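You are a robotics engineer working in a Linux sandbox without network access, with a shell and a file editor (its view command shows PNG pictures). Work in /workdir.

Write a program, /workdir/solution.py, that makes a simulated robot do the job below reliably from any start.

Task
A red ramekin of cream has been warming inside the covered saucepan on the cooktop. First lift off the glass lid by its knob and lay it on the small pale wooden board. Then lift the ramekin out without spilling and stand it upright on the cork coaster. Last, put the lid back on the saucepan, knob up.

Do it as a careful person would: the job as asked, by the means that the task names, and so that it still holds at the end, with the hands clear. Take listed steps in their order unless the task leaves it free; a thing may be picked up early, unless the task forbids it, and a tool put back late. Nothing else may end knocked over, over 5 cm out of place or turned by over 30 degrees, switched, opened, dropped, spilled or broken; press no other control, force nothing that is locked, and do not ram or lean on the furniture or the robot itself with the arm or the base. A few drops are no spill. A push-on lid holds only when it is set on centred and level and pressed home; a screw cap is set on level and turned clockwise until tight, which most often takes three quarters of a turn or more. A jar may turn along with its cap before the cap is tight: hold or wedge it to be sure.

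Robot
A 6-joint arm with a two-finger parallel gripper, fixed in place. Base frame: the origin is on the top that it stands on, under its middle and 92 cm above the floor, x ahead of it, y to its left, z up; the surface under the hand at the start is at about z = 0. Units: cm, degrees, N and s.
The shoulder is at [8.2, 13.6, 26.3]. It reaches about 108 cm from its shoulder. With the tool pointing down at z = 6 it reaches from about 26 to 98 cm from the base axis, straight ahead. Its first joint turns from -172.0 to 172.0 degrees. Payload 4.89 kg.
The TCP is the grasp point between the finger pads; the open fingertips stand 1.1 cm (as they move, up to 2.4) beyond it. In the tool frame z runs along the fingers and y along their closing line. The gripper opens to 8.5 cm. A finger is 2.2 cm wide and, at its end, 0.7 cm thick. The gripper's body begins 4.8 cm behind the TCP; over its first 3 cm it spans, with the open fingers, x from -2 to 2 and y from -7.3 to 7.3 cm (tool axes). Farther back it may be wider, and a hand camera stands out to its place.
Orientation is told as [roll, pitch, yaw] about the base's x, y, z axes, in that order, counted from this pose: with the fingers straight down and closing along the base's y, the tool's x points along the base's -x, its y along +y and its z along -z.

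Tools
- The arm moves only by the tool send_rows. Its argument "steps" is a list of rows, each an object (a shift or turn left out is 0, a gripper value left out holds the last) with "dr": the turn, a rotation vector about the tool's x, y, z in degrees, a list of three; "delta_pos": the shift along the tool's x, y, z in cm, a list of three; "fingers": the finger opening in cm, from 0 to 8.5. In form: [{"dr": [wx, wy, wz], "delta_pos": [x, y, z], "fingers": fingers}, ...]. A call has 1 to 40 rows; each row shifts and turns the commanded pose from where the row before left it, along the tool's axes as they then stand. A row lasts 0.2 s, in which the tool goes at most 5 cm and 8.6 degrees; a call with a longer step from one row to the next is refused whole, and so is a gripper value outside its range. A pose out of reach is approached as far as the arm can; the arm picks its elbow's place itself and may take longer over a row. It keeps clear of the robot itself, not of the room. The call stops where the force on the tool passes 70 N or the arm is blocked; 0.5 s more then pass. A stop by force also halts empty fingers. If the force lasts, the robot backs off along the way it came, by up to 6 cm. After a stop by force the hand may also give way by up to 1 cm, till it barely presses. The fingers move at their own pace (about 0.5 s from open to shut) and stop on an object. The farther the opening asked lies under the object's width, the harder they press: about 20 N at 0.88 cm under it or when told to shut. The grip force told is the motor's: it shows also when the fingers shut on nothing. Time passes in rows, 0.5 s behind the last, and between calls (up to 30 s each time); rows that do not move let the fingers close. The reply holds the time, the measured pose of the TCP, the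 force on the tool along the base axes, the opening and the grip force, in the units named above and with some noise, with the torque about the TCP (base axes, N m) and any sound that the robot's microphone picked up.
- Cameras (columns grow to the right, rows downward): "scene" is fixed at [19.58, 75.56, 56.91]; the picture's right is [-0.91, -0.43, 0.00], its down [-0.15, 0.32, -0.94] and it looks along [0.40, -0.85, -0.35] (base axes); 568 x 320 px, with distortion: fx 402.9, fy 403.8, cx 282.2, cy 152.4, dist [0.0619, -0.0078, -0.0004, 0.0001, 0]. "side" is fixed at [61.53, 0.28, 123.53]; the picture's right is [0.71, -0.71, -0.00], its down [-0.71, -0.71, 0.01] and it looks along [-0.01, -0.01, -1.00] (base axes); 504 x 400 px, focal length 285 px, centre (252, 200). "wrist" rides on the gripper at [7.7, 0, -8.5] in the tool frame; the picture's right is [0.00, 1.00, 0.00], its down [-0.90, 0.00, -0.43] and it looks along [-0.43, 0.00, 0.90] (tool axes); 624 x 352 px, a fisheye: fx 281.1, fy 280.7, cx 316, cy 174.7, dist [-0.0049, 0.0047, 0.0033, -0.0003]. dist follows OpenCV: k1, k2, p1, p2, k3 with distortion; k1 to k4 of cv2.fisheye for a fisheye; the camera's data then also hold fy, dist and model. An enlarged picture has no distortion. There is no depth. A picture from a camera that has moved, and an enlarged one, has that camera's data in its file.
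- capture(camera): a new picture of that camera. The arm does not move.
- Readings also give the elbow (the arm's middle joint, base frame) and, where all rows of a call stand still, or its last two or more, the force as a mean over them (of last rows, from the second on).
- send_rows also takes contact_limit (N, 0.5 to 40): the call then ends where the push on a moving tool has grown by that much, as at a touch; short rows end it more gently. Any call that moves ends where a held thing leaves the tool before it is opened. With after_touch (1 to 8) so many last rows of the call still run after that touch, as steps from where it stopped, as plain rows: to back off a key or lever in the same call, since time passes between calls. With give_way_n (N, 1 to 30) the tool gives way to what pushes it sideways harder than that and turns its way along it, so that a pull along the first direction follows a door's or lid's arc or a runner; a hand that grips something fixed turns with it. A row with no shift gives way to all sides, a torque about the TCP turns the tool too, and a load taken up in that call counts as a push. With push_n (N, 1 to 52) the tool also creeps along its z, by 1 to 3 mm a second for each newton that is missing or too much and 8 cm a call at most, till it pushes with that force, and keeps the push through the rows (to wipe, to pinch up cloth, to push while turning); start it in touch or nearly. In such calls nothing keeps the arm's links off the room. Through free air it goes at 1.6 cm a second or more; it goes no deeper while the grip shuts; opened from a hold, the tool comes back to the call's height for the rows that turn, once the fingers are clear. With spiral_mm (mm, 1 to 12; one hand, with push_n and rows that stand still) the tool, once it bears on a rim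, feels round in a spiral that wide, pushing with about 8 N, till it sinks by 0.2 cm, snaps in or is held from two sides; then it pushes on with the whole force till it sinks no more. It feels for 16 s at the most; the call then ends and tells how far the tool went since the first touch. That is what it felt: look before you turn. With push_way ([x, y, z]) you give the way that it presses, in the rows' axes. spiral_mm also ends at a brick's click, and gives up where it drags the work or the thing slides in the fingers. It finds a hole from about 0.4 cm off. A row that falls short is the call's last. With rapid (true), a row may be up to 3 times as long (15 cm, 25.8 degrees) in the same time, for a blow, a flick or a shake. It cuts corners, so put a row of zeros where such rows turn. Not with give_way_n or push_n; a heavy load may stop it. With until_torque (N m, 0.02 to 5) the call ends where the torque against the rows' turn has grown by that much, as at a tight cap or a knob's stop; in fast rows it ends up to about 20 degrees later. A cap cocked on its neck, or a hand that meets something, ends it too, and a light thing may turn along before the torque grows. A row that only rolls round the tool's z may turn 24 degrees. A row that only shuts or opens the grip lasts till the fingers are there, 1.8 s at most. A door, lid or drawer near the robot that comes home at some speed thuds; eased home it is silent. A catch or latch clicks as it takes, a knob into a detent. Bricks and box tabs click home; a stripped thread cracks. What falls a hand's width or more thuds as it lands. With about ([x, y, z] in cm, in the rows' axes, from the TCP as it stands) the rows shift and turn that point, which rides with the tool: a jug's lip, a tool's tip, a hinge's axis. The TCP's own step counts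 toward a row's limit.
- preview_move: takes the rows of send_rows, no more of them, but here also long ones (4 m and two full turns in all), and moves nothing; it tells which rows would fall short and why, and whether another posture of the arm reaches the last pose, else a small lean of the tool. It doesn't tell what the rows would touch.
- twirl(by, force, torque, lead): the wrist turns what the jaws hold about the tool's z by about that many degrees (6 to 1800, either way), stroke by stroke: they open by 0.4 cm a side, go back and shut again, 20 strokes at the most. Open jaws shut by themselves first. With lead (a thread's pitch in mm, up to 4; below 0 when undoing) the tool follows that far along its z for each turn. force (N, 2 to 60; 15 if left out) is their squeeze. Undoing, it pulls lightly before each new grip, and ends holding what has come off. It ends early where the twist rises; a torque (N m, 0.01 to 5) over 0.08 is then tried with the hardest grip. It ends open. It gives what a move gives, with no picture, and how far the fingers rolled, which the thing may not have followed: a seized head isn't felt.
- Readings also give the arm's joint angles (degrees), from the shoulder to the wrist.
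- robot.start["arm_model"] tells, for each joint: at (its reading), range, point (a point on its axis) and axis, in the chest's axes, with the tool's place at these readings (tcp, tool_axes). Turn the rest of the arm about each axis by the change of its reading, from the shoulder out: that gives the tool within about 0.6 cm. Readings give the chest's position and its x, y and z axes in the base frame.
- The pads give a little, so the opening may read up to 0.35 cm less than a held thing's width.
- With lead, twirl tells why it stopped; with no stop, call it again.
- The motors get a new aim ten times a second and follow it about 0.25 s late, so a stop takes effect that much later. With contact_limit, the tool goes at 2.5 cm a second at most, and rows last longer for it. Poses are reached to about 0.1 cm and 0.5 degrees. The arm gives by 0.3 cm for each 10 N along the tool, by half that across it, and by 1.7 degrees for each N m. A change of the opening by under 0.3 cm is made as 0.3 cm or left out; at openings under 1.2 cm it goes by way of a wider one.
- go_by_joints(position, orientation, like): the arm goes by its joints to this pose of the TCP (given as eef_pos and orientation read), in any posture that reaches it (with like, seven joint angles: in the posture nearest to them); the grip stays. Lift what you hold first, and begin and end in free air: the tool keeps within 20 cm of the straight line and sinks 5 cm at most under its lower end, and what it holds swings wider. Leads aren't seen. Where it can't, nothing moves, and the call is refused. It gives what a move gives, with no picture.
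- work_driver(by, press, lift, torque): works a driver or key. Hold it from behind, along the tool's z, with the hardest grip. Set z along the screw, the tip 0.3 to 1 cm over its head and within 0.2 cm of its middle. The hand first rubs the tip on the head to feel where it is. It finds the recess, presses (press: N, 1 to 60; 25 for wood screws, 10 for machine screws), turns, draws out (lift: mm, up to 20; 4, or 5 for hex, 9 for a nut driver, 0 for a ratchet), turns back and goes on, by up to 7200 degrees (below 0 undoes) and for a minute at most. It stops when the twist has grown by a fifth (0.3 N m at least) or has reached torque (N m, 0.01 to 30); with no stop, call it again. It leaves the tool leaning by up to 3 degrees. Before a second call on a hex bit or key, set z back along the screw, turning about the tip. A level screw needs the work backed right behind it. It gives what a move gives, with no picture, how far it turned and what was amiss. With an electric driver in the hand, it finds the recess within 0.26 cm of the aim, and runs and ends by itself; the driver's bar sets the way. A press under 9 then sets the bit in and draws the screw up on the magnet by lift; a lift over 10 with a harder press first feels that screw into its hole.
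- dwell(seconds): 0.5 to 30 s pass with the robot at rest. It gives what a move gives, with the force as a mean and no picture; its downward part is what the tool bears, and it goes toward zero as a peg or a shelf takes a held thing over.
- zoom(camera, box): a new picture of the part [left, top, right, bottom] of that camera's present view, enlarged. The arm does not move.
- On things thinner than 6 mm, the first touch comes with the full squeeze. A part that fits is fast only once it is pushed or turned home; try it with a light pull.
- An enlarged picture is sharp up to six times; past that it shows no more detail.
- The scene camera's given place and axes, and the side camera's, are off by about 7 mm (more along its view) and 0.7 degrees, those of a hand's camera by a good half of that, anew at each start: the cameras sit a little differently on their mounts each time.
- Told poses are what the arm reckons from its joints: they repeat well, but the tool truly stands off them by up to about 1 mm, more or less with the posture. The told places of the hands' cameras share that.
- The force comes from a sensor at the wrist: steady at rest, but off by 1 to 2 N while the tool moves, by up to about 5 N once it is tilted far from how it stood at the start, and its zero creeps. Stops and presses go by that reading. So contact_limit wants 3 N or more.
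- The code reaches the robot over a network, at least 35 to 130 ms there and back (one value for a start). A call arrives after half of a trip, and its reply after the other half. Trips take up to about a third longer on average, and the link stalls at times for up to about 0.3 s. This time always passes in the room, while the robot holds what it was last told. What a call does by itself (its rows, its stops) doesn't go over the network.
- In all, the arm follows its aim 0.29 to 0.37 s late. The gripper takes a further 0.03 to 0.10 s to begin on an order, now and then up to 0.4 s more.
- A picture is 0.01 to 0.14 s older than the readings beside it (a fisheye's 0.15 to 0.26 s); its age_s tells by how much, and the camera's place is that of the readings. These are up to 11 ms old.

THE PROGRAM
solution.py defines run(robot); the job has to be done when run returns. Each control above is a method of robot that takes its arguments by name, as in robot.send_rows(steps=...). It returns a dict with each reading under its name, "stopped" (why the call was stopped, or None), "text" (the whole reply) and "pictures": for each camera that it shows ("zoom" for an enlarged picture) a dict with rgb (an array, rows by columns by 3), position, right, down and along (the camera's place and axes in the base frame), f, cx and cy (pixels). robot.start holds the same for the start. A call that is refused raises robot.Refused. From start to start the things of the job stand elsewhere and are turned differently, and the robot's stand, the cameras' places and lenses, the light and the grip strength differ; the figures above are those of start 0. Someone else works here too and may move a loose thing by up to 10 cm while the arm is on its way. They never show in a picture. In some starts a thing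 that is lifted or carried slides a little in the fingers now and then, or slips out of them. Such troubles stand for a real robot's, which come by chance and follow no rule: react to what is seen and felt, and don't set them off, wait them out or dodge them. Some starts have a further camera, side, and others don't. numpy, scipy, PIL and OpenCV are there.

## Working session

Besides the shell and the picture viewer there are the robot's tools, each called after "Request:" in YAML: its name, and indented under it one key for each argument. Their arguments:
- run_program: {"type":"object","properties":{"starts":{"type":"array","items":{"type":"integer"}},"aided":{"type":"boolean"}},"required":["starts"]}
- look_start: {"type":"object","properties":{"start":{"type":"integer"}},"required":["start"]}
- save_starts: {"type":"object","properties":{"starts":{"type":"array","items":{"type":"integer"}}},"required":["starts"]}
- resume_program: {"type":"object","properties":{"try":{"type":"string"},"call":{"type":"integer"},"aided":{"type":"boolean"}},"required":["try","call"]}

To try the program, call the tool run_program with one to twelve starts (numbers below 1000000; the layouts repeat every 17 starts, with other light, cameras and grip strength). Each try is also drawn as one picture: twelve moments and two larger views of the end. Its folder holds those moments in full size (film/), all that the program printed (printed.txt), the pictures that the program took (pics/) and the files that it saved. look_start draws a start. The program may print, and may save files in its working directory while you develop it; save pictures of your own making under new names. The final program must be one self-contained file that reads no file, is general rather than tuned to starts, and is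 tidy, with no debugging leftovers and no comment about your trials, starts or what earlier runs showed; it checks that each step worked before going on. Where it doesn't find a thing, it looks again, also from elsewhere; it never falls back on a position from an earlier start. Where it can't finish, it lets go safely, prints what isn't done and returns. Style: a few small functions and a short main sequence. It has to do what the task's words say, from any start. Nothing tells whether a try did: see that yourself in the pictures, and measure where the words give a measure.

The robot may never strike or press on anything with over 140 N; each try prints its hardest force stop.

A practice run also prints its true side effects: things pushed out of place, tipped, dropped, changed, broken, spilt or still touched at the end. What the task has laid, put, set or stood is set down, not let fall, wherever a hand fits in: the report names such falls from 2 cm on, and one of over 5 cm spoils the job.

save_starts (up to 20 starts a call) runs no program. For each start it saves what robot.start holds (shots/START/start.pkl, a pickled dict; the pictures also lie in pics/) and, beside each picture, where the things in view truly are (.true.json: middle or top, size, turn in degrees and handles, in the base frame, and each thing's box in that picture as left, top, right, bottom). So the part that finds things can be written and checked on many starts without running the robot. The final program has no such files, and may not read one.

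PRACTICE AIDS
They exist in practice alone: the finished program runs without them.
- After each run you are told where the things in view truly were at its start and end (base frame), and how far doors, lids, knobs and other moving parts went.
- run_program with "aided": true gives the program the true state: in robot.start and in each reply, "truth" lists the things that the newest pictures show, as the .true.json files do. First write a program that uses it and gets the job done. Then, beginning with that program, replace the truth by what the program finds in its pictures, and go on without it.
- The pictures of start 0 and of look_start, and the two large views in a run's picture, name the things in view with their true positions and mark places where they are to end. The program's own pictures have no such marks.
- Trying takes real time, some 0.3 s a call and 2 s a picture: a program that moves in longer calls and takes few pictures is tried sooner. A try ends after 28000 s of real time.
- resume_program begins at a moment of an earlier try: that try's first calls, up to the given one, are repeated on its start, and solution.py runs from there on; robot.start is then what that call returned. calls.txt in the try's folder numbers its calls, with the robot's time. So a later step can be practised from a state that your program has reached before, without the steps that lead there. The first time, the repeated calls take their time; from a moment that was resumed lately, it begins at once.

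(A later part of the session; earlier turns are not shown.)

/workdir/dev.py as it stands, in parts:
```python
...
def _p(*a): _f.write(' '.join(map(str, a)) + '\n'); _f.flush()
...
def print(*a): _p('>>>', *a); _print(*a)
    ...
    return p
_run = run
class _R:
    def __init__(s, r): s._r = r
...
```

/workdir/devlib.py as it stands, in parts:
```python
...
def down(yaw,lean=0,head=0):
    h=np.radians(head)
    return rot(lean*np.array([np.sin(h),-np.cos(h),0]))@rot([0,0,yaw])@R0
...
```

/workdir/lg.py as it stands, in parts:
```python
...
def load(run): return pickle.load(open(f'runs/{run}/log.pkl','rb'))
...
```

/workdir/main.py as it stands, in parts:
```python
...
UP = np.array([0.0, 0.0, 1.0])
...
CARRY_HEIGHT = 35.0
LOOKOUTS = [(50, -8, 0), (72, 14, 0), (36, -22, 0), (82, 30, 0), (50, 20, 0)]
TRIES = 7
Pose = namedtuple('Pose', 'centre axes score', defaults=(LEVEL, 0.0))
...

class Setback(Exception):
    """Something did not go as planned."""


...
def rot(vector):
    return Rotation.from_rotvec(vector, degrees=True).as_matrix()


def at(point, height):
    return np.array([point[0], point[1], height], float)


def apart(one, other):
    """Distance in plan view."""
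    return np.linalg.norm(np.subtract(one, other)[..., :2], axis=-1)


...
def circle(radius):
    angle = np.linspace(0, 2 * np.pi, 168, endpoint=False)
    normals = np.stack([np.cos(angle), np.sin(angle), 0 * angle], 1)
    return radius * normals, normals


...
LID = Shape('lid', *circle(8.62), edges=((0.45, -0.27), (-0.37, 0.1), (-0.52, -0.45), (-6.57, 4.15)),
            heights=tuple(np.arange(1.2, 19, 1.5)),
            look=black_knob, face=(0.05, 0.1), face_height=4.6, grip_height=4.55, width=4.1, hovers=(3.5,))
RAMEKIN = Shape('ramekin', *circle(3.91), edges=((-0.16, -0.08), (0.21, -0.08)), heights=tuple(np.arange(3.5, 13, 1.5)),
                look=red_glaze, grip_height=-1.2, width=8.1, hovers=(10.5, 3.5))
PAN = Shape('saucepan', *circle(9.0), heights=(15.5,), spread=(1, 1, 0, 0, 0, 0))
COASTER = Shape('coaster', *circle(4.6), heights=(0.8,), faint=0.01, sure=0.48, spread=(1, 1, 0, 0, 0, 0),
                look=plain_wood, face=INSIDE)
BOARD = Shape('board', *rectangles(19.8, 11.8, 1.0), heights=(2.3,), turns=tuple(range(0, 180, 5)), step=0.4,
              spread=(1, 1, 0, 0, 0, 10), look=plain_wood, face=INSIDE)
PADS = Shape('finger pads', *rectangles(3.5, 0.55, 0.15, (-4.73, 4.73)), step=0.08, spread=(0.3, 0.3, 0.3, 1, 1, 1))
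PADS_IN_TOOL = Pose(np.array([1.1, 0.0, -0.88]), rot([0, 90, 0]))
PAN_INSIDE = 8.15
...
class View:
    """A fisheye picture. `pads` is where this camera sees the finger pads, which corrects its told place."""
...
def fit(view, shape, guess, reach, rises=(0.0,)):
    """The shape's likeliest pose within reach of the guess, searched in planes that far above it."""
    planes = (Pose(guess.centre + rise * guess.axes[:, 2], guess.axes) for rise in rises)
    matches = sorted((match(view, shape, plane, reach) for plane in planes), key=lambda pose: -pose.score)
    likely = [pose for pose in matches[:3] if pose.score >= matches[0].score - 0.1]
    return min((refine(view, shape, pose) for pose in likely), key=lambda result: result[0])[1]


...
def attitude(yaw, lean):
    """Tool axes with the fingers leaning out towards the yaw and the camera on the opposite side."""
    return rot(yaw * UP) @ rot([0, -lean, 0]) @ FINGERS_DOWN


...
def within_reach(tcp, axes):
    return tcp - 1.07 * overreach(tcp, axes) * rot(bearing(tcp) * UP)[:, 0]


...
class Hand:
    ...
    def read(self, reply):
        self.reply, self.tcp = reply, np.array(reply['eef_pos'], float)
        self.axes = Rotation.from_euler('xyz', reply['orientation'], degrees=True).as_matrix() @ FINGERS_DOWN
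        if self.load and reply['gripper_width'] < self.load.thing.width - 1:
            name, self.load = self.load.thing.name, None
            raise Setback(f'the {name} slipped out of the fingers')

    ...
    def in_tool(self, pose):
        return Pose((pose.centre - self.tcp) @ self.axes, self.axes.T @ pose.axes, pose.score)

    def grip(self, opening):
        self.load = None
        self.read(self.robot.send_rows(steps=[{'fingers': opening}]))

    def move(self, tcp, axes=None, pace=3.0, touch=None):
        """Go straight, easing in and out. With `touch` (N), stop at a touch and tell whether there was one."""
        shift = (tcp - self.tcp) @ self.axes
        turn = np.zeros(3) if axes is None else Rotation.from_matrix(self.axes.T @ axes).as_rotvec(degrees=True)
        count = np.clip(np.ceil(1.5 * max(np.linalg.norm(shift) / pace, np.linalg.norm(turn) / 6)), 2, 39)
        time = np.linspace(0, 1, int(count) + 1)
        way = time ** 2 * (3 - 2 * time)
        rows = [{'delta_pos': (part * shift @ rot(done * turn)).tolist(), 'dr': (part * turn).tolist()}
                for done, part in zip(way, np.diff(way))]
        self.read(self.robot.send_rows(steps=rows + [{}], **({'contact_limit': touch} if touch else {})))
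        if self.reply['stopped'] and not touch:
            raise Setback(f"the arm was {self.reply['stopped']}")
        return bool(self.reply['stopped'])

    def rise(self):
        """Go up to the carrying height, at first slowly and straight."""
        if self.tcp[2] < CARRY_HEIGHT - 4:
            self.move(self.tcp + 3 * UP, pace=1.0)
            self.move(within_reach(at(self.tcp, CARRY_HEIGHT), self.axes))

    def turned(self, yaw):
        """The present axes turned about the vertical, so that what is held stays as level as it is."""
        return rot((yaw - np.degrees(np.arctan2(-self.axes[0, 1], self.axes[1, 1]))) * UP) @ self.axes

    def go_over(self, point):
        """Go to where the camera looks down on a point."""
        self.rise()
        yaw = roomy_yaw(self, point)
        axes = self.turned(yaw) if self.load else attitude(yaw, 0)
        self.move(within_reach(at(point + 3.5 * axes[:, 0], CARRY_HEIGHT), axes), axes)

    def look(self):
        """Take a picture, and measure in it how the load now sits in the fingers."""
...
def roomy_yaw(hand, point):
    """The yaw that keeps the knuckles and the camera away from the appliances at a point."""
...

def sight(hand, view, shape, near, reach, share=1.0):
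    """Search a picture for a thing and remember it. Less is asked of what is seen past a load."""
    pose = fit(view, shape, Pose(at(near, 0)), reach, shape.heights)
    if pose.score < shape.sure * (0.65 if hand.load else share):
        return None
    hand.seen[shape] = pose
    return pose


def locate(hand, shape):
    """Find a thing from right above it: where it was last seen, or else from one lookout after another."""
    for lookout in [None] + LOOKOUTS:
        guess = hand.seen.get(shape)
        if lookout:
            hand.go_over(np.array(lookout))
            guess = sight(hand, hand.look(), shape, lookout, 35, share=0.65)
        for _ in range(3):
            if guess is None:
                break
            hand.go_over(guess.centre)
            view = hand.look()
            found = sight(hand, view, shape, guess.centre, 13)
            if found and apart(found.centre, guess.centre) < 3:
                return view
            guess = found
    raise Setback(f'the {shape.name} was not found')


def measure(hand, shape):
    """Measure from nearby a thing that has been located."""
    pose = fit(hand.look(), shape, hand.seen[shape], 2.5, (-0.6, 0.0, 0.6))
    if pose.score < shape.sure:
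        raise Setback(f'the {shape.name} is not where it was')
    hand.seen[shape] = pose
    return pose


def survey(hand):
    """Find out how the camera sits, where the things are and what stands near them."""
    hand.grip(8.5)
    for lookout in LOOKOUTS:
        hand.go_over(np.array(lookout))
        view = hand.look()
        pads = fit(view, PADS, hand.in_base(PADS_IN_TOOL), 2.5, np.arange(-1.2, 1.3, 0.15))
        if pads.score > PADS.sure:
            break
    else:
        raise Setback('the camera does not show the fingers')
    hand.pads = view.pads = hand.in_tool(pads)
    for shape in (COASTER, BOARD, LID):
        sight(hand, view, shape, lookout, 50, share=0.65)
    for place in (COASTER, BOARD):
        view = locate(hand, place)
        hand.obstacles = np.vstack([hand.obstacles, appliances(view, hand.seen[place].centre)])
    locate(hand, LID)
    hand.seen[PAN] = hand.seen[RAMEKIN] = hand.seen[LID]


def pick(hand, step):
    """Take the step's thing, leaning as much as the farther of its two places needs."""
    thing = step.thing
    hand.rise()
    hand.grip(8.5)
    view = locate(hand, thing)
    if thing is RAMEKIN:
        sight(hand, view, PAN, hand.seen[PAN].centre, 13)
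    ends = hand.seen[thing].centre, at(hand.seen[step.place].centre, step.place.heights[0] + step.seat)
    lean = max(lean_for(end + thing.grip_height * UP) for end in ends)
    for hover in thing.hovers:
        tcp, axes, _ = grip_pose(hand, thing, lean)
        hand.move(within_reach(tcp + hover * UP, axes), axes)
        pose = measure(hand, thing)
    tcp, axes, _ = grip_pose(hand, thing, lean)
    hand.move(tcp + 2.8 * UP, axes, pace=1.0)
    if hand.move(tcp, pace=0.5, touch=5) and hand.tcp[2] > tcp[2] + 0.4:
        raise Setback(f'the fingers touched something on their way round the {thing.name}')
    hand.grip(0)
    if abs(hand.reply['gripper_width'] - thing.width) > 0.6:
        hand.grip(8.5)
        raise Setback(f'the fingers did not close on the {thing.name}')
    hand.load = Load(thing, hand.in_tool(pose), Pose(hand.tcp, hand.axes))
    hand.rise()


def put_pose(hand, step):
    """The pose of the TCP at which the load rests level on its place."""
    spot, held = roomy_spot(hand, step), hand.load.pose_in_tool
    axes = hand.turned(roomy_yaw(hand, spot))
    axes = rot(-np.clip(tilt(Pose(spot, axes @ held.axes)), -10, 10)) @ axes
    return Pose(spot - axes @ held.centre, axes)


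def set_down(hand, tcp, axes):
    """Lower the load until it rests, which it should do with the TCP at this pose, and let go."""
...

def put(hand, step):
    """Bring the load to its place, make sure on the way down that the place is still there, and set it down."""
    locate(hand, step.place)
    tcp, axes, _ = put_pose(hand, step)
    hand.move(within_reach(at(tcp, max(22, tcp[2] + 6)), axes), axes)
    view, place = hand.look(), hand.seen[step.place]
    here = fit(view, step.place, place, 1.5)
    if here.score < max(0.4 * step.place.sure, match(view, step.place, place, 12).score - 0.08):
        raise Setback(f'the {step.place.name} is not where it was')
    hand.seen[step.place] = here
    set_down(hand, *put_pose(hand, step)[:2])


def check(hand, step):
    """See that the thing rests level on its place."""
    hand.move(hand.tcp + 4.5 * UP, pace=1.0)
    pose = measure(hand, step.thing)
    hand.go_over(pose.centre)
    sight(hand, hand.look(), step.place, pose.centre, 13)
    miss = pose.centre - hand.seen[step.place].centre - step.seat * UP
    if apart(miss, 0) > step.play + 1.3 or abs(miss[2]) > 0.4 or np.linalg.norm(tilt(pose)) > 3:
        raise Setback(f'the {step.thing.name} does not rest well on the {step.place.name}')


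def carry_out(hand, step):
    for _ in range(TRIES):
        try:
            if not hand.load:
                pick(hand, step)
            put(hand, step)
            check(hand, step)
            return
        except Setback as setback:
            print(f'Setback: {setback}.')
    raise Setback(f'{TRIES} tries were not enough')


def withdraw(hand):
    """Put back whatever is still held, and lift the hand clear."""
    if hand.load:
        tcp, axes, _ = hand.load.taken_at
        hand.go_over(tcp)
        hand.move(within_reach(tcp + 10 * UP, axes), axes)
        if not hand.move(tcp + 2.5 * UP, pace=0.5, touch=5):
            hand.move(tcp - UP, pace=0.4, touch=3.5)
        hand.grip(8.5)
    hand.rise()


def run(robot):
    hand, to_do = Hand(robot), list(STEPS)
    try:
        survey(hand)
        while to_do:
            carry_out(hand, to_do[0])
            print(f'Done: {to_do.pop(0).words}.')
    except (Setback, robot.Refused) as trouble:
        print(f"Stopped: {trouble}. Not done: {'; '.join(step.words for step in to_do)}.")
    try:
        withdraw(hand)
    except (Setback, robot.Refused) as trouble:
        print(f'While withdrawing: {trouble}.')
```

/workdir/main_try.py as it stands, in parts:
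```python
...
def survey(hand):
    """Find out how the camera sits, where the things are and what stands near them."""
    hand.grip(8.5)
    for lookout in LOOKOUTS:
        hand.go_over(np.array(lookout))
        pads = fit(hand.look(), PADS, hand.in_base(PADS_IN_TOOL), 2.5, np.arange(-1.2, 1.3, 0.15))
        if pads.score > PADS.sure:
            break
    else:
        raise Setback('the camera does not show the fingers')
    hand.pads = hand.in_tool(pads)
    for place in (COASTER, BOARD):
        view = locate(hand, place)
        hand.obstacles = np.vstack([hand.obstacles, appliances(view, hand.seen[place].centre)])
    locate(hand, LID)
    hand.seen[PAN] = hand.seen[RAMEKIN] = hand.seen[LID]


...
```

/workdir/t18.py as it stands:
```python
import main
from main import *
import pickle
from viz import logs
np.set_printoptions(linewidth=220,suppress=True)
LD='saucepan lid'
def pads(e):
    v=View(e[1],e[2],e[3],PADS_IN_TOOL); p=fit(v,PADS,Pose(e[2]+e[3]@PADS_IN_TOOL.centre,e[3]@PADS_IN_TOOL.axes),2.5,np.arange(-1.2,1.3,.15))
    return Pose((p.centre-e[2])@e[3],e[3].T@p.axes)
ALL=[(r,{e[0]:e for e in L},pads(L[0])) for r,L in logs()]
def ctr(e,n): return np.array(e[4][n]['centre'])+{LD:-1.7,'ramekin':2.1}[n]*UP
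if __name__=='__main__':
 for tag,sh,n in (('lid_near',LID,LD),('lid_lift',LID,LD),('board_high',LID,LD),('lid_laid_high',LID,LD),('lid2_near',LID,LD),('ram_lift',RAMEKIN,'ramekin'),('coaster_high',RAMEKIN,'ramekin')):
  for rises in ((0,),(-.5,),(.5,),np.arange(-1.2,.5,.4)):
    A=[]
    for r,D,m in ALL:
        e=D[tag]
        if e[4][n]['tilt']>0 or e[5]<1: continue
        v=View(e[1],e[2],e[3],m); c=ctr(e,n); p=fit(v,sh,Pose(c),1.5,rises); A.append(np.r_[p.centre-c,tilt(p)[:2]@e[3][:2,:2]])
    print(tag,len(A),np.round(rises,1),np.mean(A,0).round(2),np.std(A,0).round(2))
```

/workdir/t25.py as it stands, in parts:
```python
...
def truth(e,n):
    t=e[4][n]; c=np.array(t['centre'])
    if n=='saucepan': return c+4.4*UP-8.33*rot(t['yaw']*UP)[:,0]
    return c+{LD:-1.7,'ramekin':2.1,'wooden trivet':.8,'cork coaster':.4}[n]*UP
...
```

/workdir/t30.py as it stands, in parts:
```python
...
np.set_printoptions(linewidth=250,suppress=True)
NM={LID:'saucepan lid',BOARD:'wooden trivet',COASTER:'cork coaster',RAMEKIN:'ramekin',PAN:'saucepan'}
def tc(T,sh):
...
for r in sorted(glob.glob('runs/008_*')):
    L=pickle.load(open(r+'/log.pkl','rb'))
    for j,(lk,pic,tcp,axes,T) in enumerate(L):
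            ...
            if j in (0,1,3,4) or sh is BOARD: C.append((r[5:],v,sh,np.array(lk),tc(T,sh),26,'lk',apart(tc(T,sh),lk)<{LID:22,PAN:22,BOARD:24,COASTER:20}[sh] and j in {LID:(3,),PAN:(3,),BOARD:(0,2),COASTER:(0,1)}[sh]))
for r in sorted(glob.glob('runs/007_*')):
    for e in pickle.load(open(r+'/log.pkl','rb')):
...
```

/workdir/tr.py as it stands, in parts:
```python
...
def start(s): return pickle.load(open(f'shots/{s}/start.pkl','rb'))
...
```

```bash
cd /workdir && cat > t32.py <<'EOF'
from t25 import *
from dataclasses import replace
import glob
def rep2(sh,name):
    R={}
    for r in sorted(glob.glob('runs/007_*')):
        for e in pickle.load(open(r+'/log.pkl','rb')):
            if 'saucepan' not in e[4] or e[5]<8.4 or apart(e[2],truth(e,'saucepan'))>10: continue
            c=truth(e,'saucepan'); on=apart(truth(e,LD),c)<2
            v=View(e[1],e[2],e[3],Pose(*e[6])); p=fit(v,sh,Pose(c),1.5); H=rot(np.degrees(np.arctan2(-e[3][0,1],e[3][1,1]))*UP)
            R.setdefault((on,'hi' if e[2][2]>30 else 'mid' if e[2][2]>17 else 'low'),[]).append(np.r_[((p.centre-c)@H)[:2],p.score])
    for k,A in sorted(R.items()): print(name,k,len(A),np.mean(A,0).round(2),np.std(A,0).round(2),np.abs(A).max(0).round(2))
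rep2(PAN,'now')
for ed in (((0,0),(-.6,0)),((0,0),(-.75,0)),((0,.2),),((0,-.2),),((.1,0),),((-.1,0),)):
    rep2(replace(PAN,edges=ed),str(ed))
EOF
OMP_NUM_THREADS=1 python t32.py
```

```text
['survey', 'lid_far', 'cal-90', 'cal0', 'cal90', 'lid_near', 'lid_grip', 'lid_lift', 'board_high', 'board_mid', 'board_low', 'lid_laid', 'lid_laid_high', 'ram_far', 'ram_high', 'ram_near', 'ram_around', 'z_pan', 'ram_grip', 'ram_lift', 'coaster_high', 'coaster_mid', 'coaster_low', 'z_coaster', 'ram_stood', 'ram_stood_high', 'lid2_high', 'lid2_near', 'lid2_grip', 'pan_far', 'pan_mid', 'pan_near', 'lid_back', 'end']
now (np.False_, 'hi') 7 [-0.16  0.01  0.9 ] [0.04 0.12 0.01] [0.23 0.18 0.91]
now (np.False_, 'low') 7 [ 0.12 -0.01  0.33] [0.05 0.05 0.04] [0.18 0.07 0.38]
now (np.False_, 'mid') 7 [-0.    0.02  0.72] [0.06 0.04 0.07] [0.12 0.09 0.79]
now (np.True_, 'hi') 20 [-0.08 -0.05  0.94] [0.05 0.15 0.01] [0.24 0.32 0.97]
now (np.True_, 'mid') 14 [-0.09  0.08  0.88] [0.13 0.16 0.05] [0.26 0.27 0.96]
((0, 0), (-0.6, 0)) (np.False_, 'hi') 7 [-0.13  0.03  0.77] [0.07 0.13 0.01] [0.25 0.21 0.79]
((0, 0), (-0.6, 0)) (np.False_, 'low') 7 [-0.33  0.13  0.28] [0.17 0.46 0.03] [0.66 0.64 0.31]
((0, 0), (-0.6, 0)) (np.False_, 'mid') 7 [0.   0.02 0.61] [0.06 0.06 0.03] [0.14 0.09 0.64]
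((0, 0), (-0.6, 0)) (np.True_, 'hi') 20 [0.04 0.04 0.88] [0.13 0.26 0.01] [0.38 0.88 0.9 ]
((0, 0), (-0.6, 0)) (np.True_, 'mid') 14 [0.07 0.19 0.84] [0.09 0.17 0.03] [0.21 0.35 0.88]
((0, 0), (-0.75, 0)) (np.False_, 'hi') 7 [-0.3  -0.02  0.75] [0.08 0.13 0.03] [0.48 0.24 0.81]
((0, 0), (-0.75, 0)) (np.False_, 'low') 7 [ 0.11 -0.05  0.28] [0.11 0.67 0.04] [0.26 1.45 0.34]
((0, 0), (-0.75, 0)) (np.False_, 'mid') 7 [-0.23 -0.04  0.59] [0.37 0.06 0.06] [0.87 0.12 0.7 ]
((0, 0), (-0.75, 0)) (np.True_, 'hi') 20 [-0.11 -0.05  0.93] [0.05 0.15 0.01] [0.26 0.29 0.94]
((0, 0), (-0.75, 0)) (np.True_, 'mid') 14 [-0.12 -0.02  0.9 ] [0.08 0.09 0.03] [0.28 0.2  0.95]
((0, 0.2),) (np.False_, 'hi') 7 [-0.22  0.01  0.9 ] [0.05 0.12 0.01] [0.28 0.19 0.91]
((0, 0.2),) (np.False_, 'low') 7 [0.23 0.04 0.33] [0.17 0.13 0.04] [0.61 0.21 0.38]
((0, 0.2),) (np.False_, 'mid') 7 [-0.19  0.06  0.72] [0.24 0.2  0.07] [0.49 0.36 0.79]
((0, 0.2),) (np.True_, 'hi') 20 [-0.14 -0.04  0.94] [0.04 0.14 0.01] [0.28 0.3  0.97]
((0, 0.2),) (np.True_, 'mid') 14 [-0.11 -0.01  0.88] [0.05 0.11 0.05] [0.24 0.2  0.96]
((0, -0.2),) (np.False_, 'hi') 7 [-0.11  0.    0.9 ] [0.04 0.12 0.01] [0.2  0.17 0.91]
((0, -0.2),) (np.False_, 'low') 7 [0.39 0.16 0.33] [0.29 0.55 0.04] [0.86 0.97 0.38]
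((0, -0.2),) (np.False_, 'mid') 7 [0.05 0.06 0.72] [0.06 0.08 0.07] [0.13 0.15 0.79]
((0, -0.2),) (np.True_, 'hi') 20 [-0.05  0.06  0.94] [0.09 0.2  0.01] [0.25 0.36 0.97]
((0, -0.2),) (np.True_, 'mid') 14 [-0.    0.13  0.88] [0.21 0.24 0.05] [0.52 0.52 0.96]
((0.1, 0),) (np.False_, 'hi') 7 [-0.09  0.02  0.83] [0.05 0.12 0.03] [0.18 0.2  0.87]
((0.1, 0),) (np.False_, 'low') 7 [0.23 0.01 0.32] [0.06 0.09 0.04] [0.3  0.2  0.37]
((0.1, 0),) (np.False_, 'mid') 7 [-0.07 -0.05  0.67] [0.23 0.08 0.1 ] [0.52 0.22 0.76]
((0.1, 0),) (np.True_, 'hi') 20 [-0.04 -0.03  0.93] [0.05 0.14 0.01] [0.18 0.27 0.96]
((0.1, 0),) (np.True_, 'mid') 14 [-0.02 -0.03  0.92] [0.06 0.12 0.05] [0.14 0.22 0.98]
((-0.1, 0),) (np.False_, 'hi') 7 [-0.2   0.05  0.9 ] [0.06 0.13 0.01] [0.31 0.21 0.92]
((-0.1, 0),) (np.False_, 'low') 7 [0.   0.28 0.32] [0.07 0.37 0.03] [0.12 0.88 0.35]
((-0.1, 0),) (np.False_, 'mid') 7 [-0.06  0.01  0.74] [0.07 0.12 0.04] [0.18 0.24 0.78]
((-0.1, 0),) (np.True_, 'hi') 20 [-0.13  0.17  0.93] [0.11 0.25 0.02] [0.31 0.5  0.96]
((-0.1, 0),) (np.True_, 'mid') 14 [-0.02  0.12  0.88] [0.21 0.25 0.03] [0.5  0.46 0.91]
```

```bash
cd /workdir && cat > t33.py <<'EOF'
import main,pickle,glob,sys
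from main import *
np.set_printoptions(linewidth=250,suppress=True)
NM={'lid':(LID,'saucepan lid',-1.7),'board':(BOARD,'wooden trivet',.8),'coaster':(COASTER,'cork coaster',.4),'ramekin':(RAMEKIN,'ramekin',2.1)}
LOGS=[pickle.load(open(r+'/log.pkl','rb')) for r in sorted(glob.glob('runs/00[67]_*'))]
def ev(name):
    R={}; PP=[]
    for L in LOGS:
        e=L[0]; v=View(e[1],e[2],e[3],main.PADS_IN_TOOL); g=Pose(e[2]+e[3]@main.PADS_IN_TOOL.centre,e[3]@main.PADS_IN_TOOL.axes)
        p=fit(v,main.PADS,g,2.5,np.arange(-1.2,1.3,.15)); m=Pose((p.centre-e[2])@e[3],e[3].T@p.axes)
        PP.append(Rotation.from_matrix(m.axes@main.PADS_IN_TOOL.axes.T).as_rotvec(degrees=True))
        for e in L[1:]:
            if e[0] not in NM or e[5]<8.4: continue
            sh,n,dz=NM[e[0]]; c=np.array(e[4][n]['centre'])+dz*UP
            if apart(c,e[2])>5: continue
            if sh in (BOARD,COASTER) and apart(c,e[4]['saucepan lid' if sh is BOARD else 'ramekin']['centre'])<5: continue
            v=View(e[1],e[2],e[3],m); p=fit(v,sh,Pose(c),1.5); H=rot(np.degrees(np.arctan2(-e[3][0,1],e[3][1,1]))*UP)
            R.setdefault((sh.name,'far' if e[2][2]-c[2]>12 else 'near'),[]).append((p.centre-c)@H)
    print(name,'pads turn',np.mean(PP,0).round(2),np.std(PP,0).round(2))
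    for k,A in sorted(R.items()): print('   ',k,len(A),np.mean(A,0).round(2),np.std(A,0).round(2))
ev('now')
from dataclasses import replace
P0=main.PADS
for sp in (0,.4):
    main.PADS=replace(P0,spread=(.3,.3,.3,sp,sp,sp)); ev('spread %s'%sp)
main.PADS=P0
for d in (-.5,.5):
    main.PADS_IN_TOOL=Pose(np.array([1.1,0,-.88]),rot([0,90+d,0])); ev('pitch %s'%d)
EOF
OMP_NUM_THREADS=1 python t33.py
```

```text
Traceback (most recent call last):
  File "/workdir/t33.py", line 5, in <module>
    LOGS=[pickle.load(open(r+'/log.pkl','rb')) for r in sorted(glob.glob('runs/00[67]_*'))]
          ~~~~~~~~~~~^^^^^^^^^^^^^^^^^^^^^^^^^
EOFError: Ran out of input
```

```bash
cd /workdir && sed -i 's/00\[67\]_/007_/' t33.py && OMP_NUM_THREADS=1 python t33.py
```

```text
now pads turn [ 0.02 -0.16  0.15] [0.11 0.13 0.2 ]
    ('board', 'far') 8 [-0.37 -0.05  0.  ] [0.12 0.13 0.  ]
    ('coaster', 'far') 8 [-0.35 -0.15  0.  ] [0.14 0.14 0.  ]
    ('lid', 'far') 13 [-0.13 -0.02 -0.12] [0.07 0.11 0.08]
    ('lid', 'near') 26 [-0.13  0.    0.02] [0.24 0.07 0.15]
    ('ramekin', 'far') 5 [-0.11  0.03 -0.29] [0.06 0.09 0.04]
    ('ramekin', 'near') 20 [-0.04 -0.01  0.01] [0.06 0.05 0.07]
spread 0 pads turn [-0. -0. -0.] [0. 0. 0.]
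    ('board', 'far') 8 [-0.27 -0.06  0.  ] [0.13 0.11 0.  ]
    ('coaster', 'far') 8 [-0.25 -0.17  0.  ] [0.18 0.13 0.  ]
    ('lid', 'far') 13 [-0.07 -0.04 -0.11] [0.08 0.1  0.07]
    ('lid', 'near') 26 [-0.08 -0.01  0.01] [0.19 0.06 0.12]
    ('ramekin', 'far') 5 [-0.03 -0.01 -0.28] [0.06 0.07 0.08]
    ('ramekin', 'near') 20 [-0.02 -0.01  0.02] [0.06 0.05 0.07]
spread 0.4 pads turn [-0.01 -0.04  0.05] [0.08 0.05 0.1 ]
    ('board', 'far') 8 [-0.3  -0.07  0.  ] [0.12 0.13 0.  ]
    ('coaster', 'far') 8 [-0.28 -0.18  0.  ] [0.17 0.14 0.  ]
    ('lid', 'far') 13 [-0.09 -0.04 -0.11] [0.07 0.11 0.07]
    ('lid', 'near') 26 [-0.1  -0.    0.02] [0.2  0.06 0.16]
    ('ramekin', 'far') 5 [-0.05  0.01 -0.3 ] [0.05 0.09 0.07]
    ('ramekin', 'near') 20 [-0.02 -0.01  0.01] [0.06 0.05 0.07]
pitch -0.5 pads turn [0.01 0.04 0.13] [0.1  0.12 0.2 ]
    ('board', 'far') 8 [-0.24 -0.05  0.  ] [0.1  0.12 0.  ]
    ('coaster', 'far') 8 [-0.22 -0.16  0.  ] [0.13 0.13 0.  ]
    ('lid', 'far') 13 [-0.04 -0.03 -0.1 ] [0.06 0.11 0.07]
    ('lid', 'near') 26 [-0.03 -0.02 -0.02] [0.04 0.06 0.07]
    ('ramekin', 'far') 5 [-0.02  0.02 -0.29] [0.05 0.07 0.06]
    ('ramekin', 'near') 20 [-0.02 -0.01  0.02] [0.05 0.05 0.07]
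pitch 0.5 pads turn [ 0.02 -0.39  0.13] [0.1  0.18 0.19]
    ('board', 'far') 8 [-0.51 -0.05  0.  ] [0.14 0.12 0.  ]
    ('coaster', 'far') 8 [-0.5  -0.15  0.  ] [0.16 0.13 0.  ]
    ('lid', 'far') 13 [-0.23 -0.03 -0.13] [0.1  0.11 0.08]
    ('lid', 'near') 26 [-0.16 -0.01  0.02] [0.23 0.06 0.18]
    ('ramekin', 'far') 5 [-0.23  0.02 -0.32] [0.09 0.09 0.05]
    ('ramekin', 'near') 20 [-0.06 -0.01  0.  ] [0.07 0.05 0.07]
```

```bash
cd /workdir && python - <<'EOF'
s=open('main.py').read()
def sub(a,b):
    global s
    assert s.count(a)==1,(s.count(a),a)
    s=s.replace(a,b)
sub("LOOKOUTS = [(50, -8, 0), (72, 14, 0), (36, -22, 0), (82, 30, 0), (50, 20, 0)]","LOOKOUTS = [(50, -8), (78, 20), (36, -20), (64, 6), (76, 36), (48, 14)]")
sub("*circle(9.0), heights=(15.5,)","*circle(9.05), heights=(15.5,)")
sub("spread=(0.3, 0.3, 0.3, 1, 1, 1)","spread=(0.3, 0.3, 0.3, 0.7, 0.7, 0.7)")
sub("rot([0, 90, 0])","rot([0, 89.3, 0])")
sub('''class Setback(Exception):
    """Something did not go as planned."""
''','''class Trouble(Exception):
    """The job cannot go on."""


class Setback(Trouble):
    """Something did not go as planned, and is worth another try."""
''')
sub("""        if self.load and reply['gripper_width'] < self.load.thing.width - 1:
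""","""        if self.load and (reply['gripper_width'] < self.load.thing.width - 1 or 'left the tool' in str(reply['stopped'])):
""")
sub("""raise Setback(f"the arm was {self.reply['stopped']}")""","""raise Trouble(f"the arm was {self.reply['stopped']}")""")
sub('''        """Go to where the camera looks down on a point."""
        self.rise()
        yaw = roomy_yaw(self, point)
        axes = self.turned(yaw) if self.load else attitude(yaw, 0)
        self.move(within_reach(at(point + 3.5 * axes[:, 0], CARRY_HEIGHT), axes), axes)
''','''        """Go to where the camera looks down on a point, through a held lid or past a held ramekin."""
        self.rise()
        point = at(point, CARRY_HEIGHT)
        yaw = roomy_yaw(self, point)
        axes = self.turned(yaw) if self.load else attitude(yaw, 0)
        beyond = 2.0 if self.load and self.load.thing is RAMEKIN else -3.5
        self.move(within_reach(point + beyond * rot(yaw * UP)[:, 0], axes), axes)
''')
a=s.index("def sight("); b=s.index("def measure(")
s=s[:a]+'''def sight(hand, view, shape, near, reach):
    """Search a picture for a thing and remember it. A poor view past a load only confirms what was seen before."""
    pose = fit(view, shape, Pose(at(near, 0)), reach, shape.heights)
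    unmoved = shape in hand.seen and apart(pose.centre, hand.seen[shape].centre) < 1.2
    if pose.score < shape.sure * (0.6 if unmoved else 1):
        return None
    if not (unmoved and hand.load):
        hand.seen[shape] = pose
    return pose


def locate(hand, shape):
    """Find a thing from right above it: where it was last seen, or else from one lookout after another."""
    for lookout in [None] + LOOKOUTS:
        guess = hand.seen.get(shape)
        if lookout:
            hand.go_over(lookout)
            guess = sight(hand, hand.look(), shape, lookout, 25)
        for _ in range(3):
            if guess is None:
                break
            hand.go_over(guess.centre)
            view = hand.look()
            found = sight(hand, view, shape, guess.centre, 12)
            if found and apart(found.centre, guess.centre) < 3:
                return view
            guess = found
    raise Setback(f'the {shape.name} was not found')


'''+s[b:]
sub("""        hand.go_over(np.array(lookout))
        view = hand.look()
        pads = fit(view, PADS,""","""        hand.go_over(lookout)
        pads = fit(hand.look(), PADS,""")
sub("""    hand.pads = view.pads = hand.in_tool(pads)
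    for shape in (COASTER, BOARD, LID):
        sight(hand, view, shape, lookout, 50, share=0.65)
""","""    hand.pads = hand.in_tool(pads)
""")
sub("raise Setback('the camera does not show the fingers')","raise Trouble('the camera does not show the fingers')")
sub("sight(hand, view, PAN, hand.seen[PAN].centre, 13)","sight(hand, view, PAN, hand.seen[PAN].centre, 12)")
sub("sight(hand, hand.look(), step.place, pose.centre, 13)","sight(hand, hand.look(), step.place, pose.centre, 12)")
a=s.index("def put(hand"); b=s.index("def check(")
s=s[:a]+'''def put(hand, step):
    """Bring the load to its place and set it down. If the place seems gone on the way down, look again from above."""
    for _ in range(2):
        locate(hand, step.place)
        tcp, axes, _ = put_pose(hand, step)
        hand.move(within_reach(at(tcp, max(22, tcp[2] + 6)), axes), axes)
        view = hand.look()
        here, around = (match(view, step.place, hand.seen[step.place], reach).score for reach in (1.2, 12))
        if here > max(0.5 * step.place.sure, around - 0.02):
            break
    set_down(hand, *put_pose(hand, step)[:2])


'''+s[b:]
sub("raise Setback(f'{TRIES} tries were not enough')","raise Trouble(f'{TRIES} tries were not enough')")
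sub('''    """Put back whatever is still held, and lift the hand clear."""''','''    """Put back whatever is still held, and take the hand clear."""''')
sub("""        hand.grip(8.5)
    hand.rise()


def run""","""        hand.grip(8.5)
    hand.go_over(LOOKOUTS[0])


def run""")
s=s.replace("except (Setback, robot.Refused)","except (Trouble, robot.Refused)")
open('main.py','w').write(s)
d=open('dev.py').read()
if '_match = match' not in d:
    d=d.replace("_run = run\n","""_match = match
def match(view, shape, guess, reach):
    p = _match(view, shape, guess, reach)
    if __import__('sys')._getframe(2).f_code.co_name == 'put': _p('  mid', shape.name, reach, '%.2f' % p.score, (p.centre - guess.centre).round(1))
    return p
_run = run
""")
open('dev.py','w').write(d)
EOF
python -c "
import pickle;print([k for k in pickle.load(open('shots/0/start.pkl','rb'))])"; cat main.py dev.py > solution.py; python -c "import solution" ; rm -f dbg.txt
```

```text
['stopped', 'text', 'time_s', 'eef_pos', 'orientation', 'ft_force', 'wrist_torque', 'gripper_width', 'grasp_force', 'joint angles', 'elbow', 'chest position', 'chest axes', 'pictures', 'arm_model']
```

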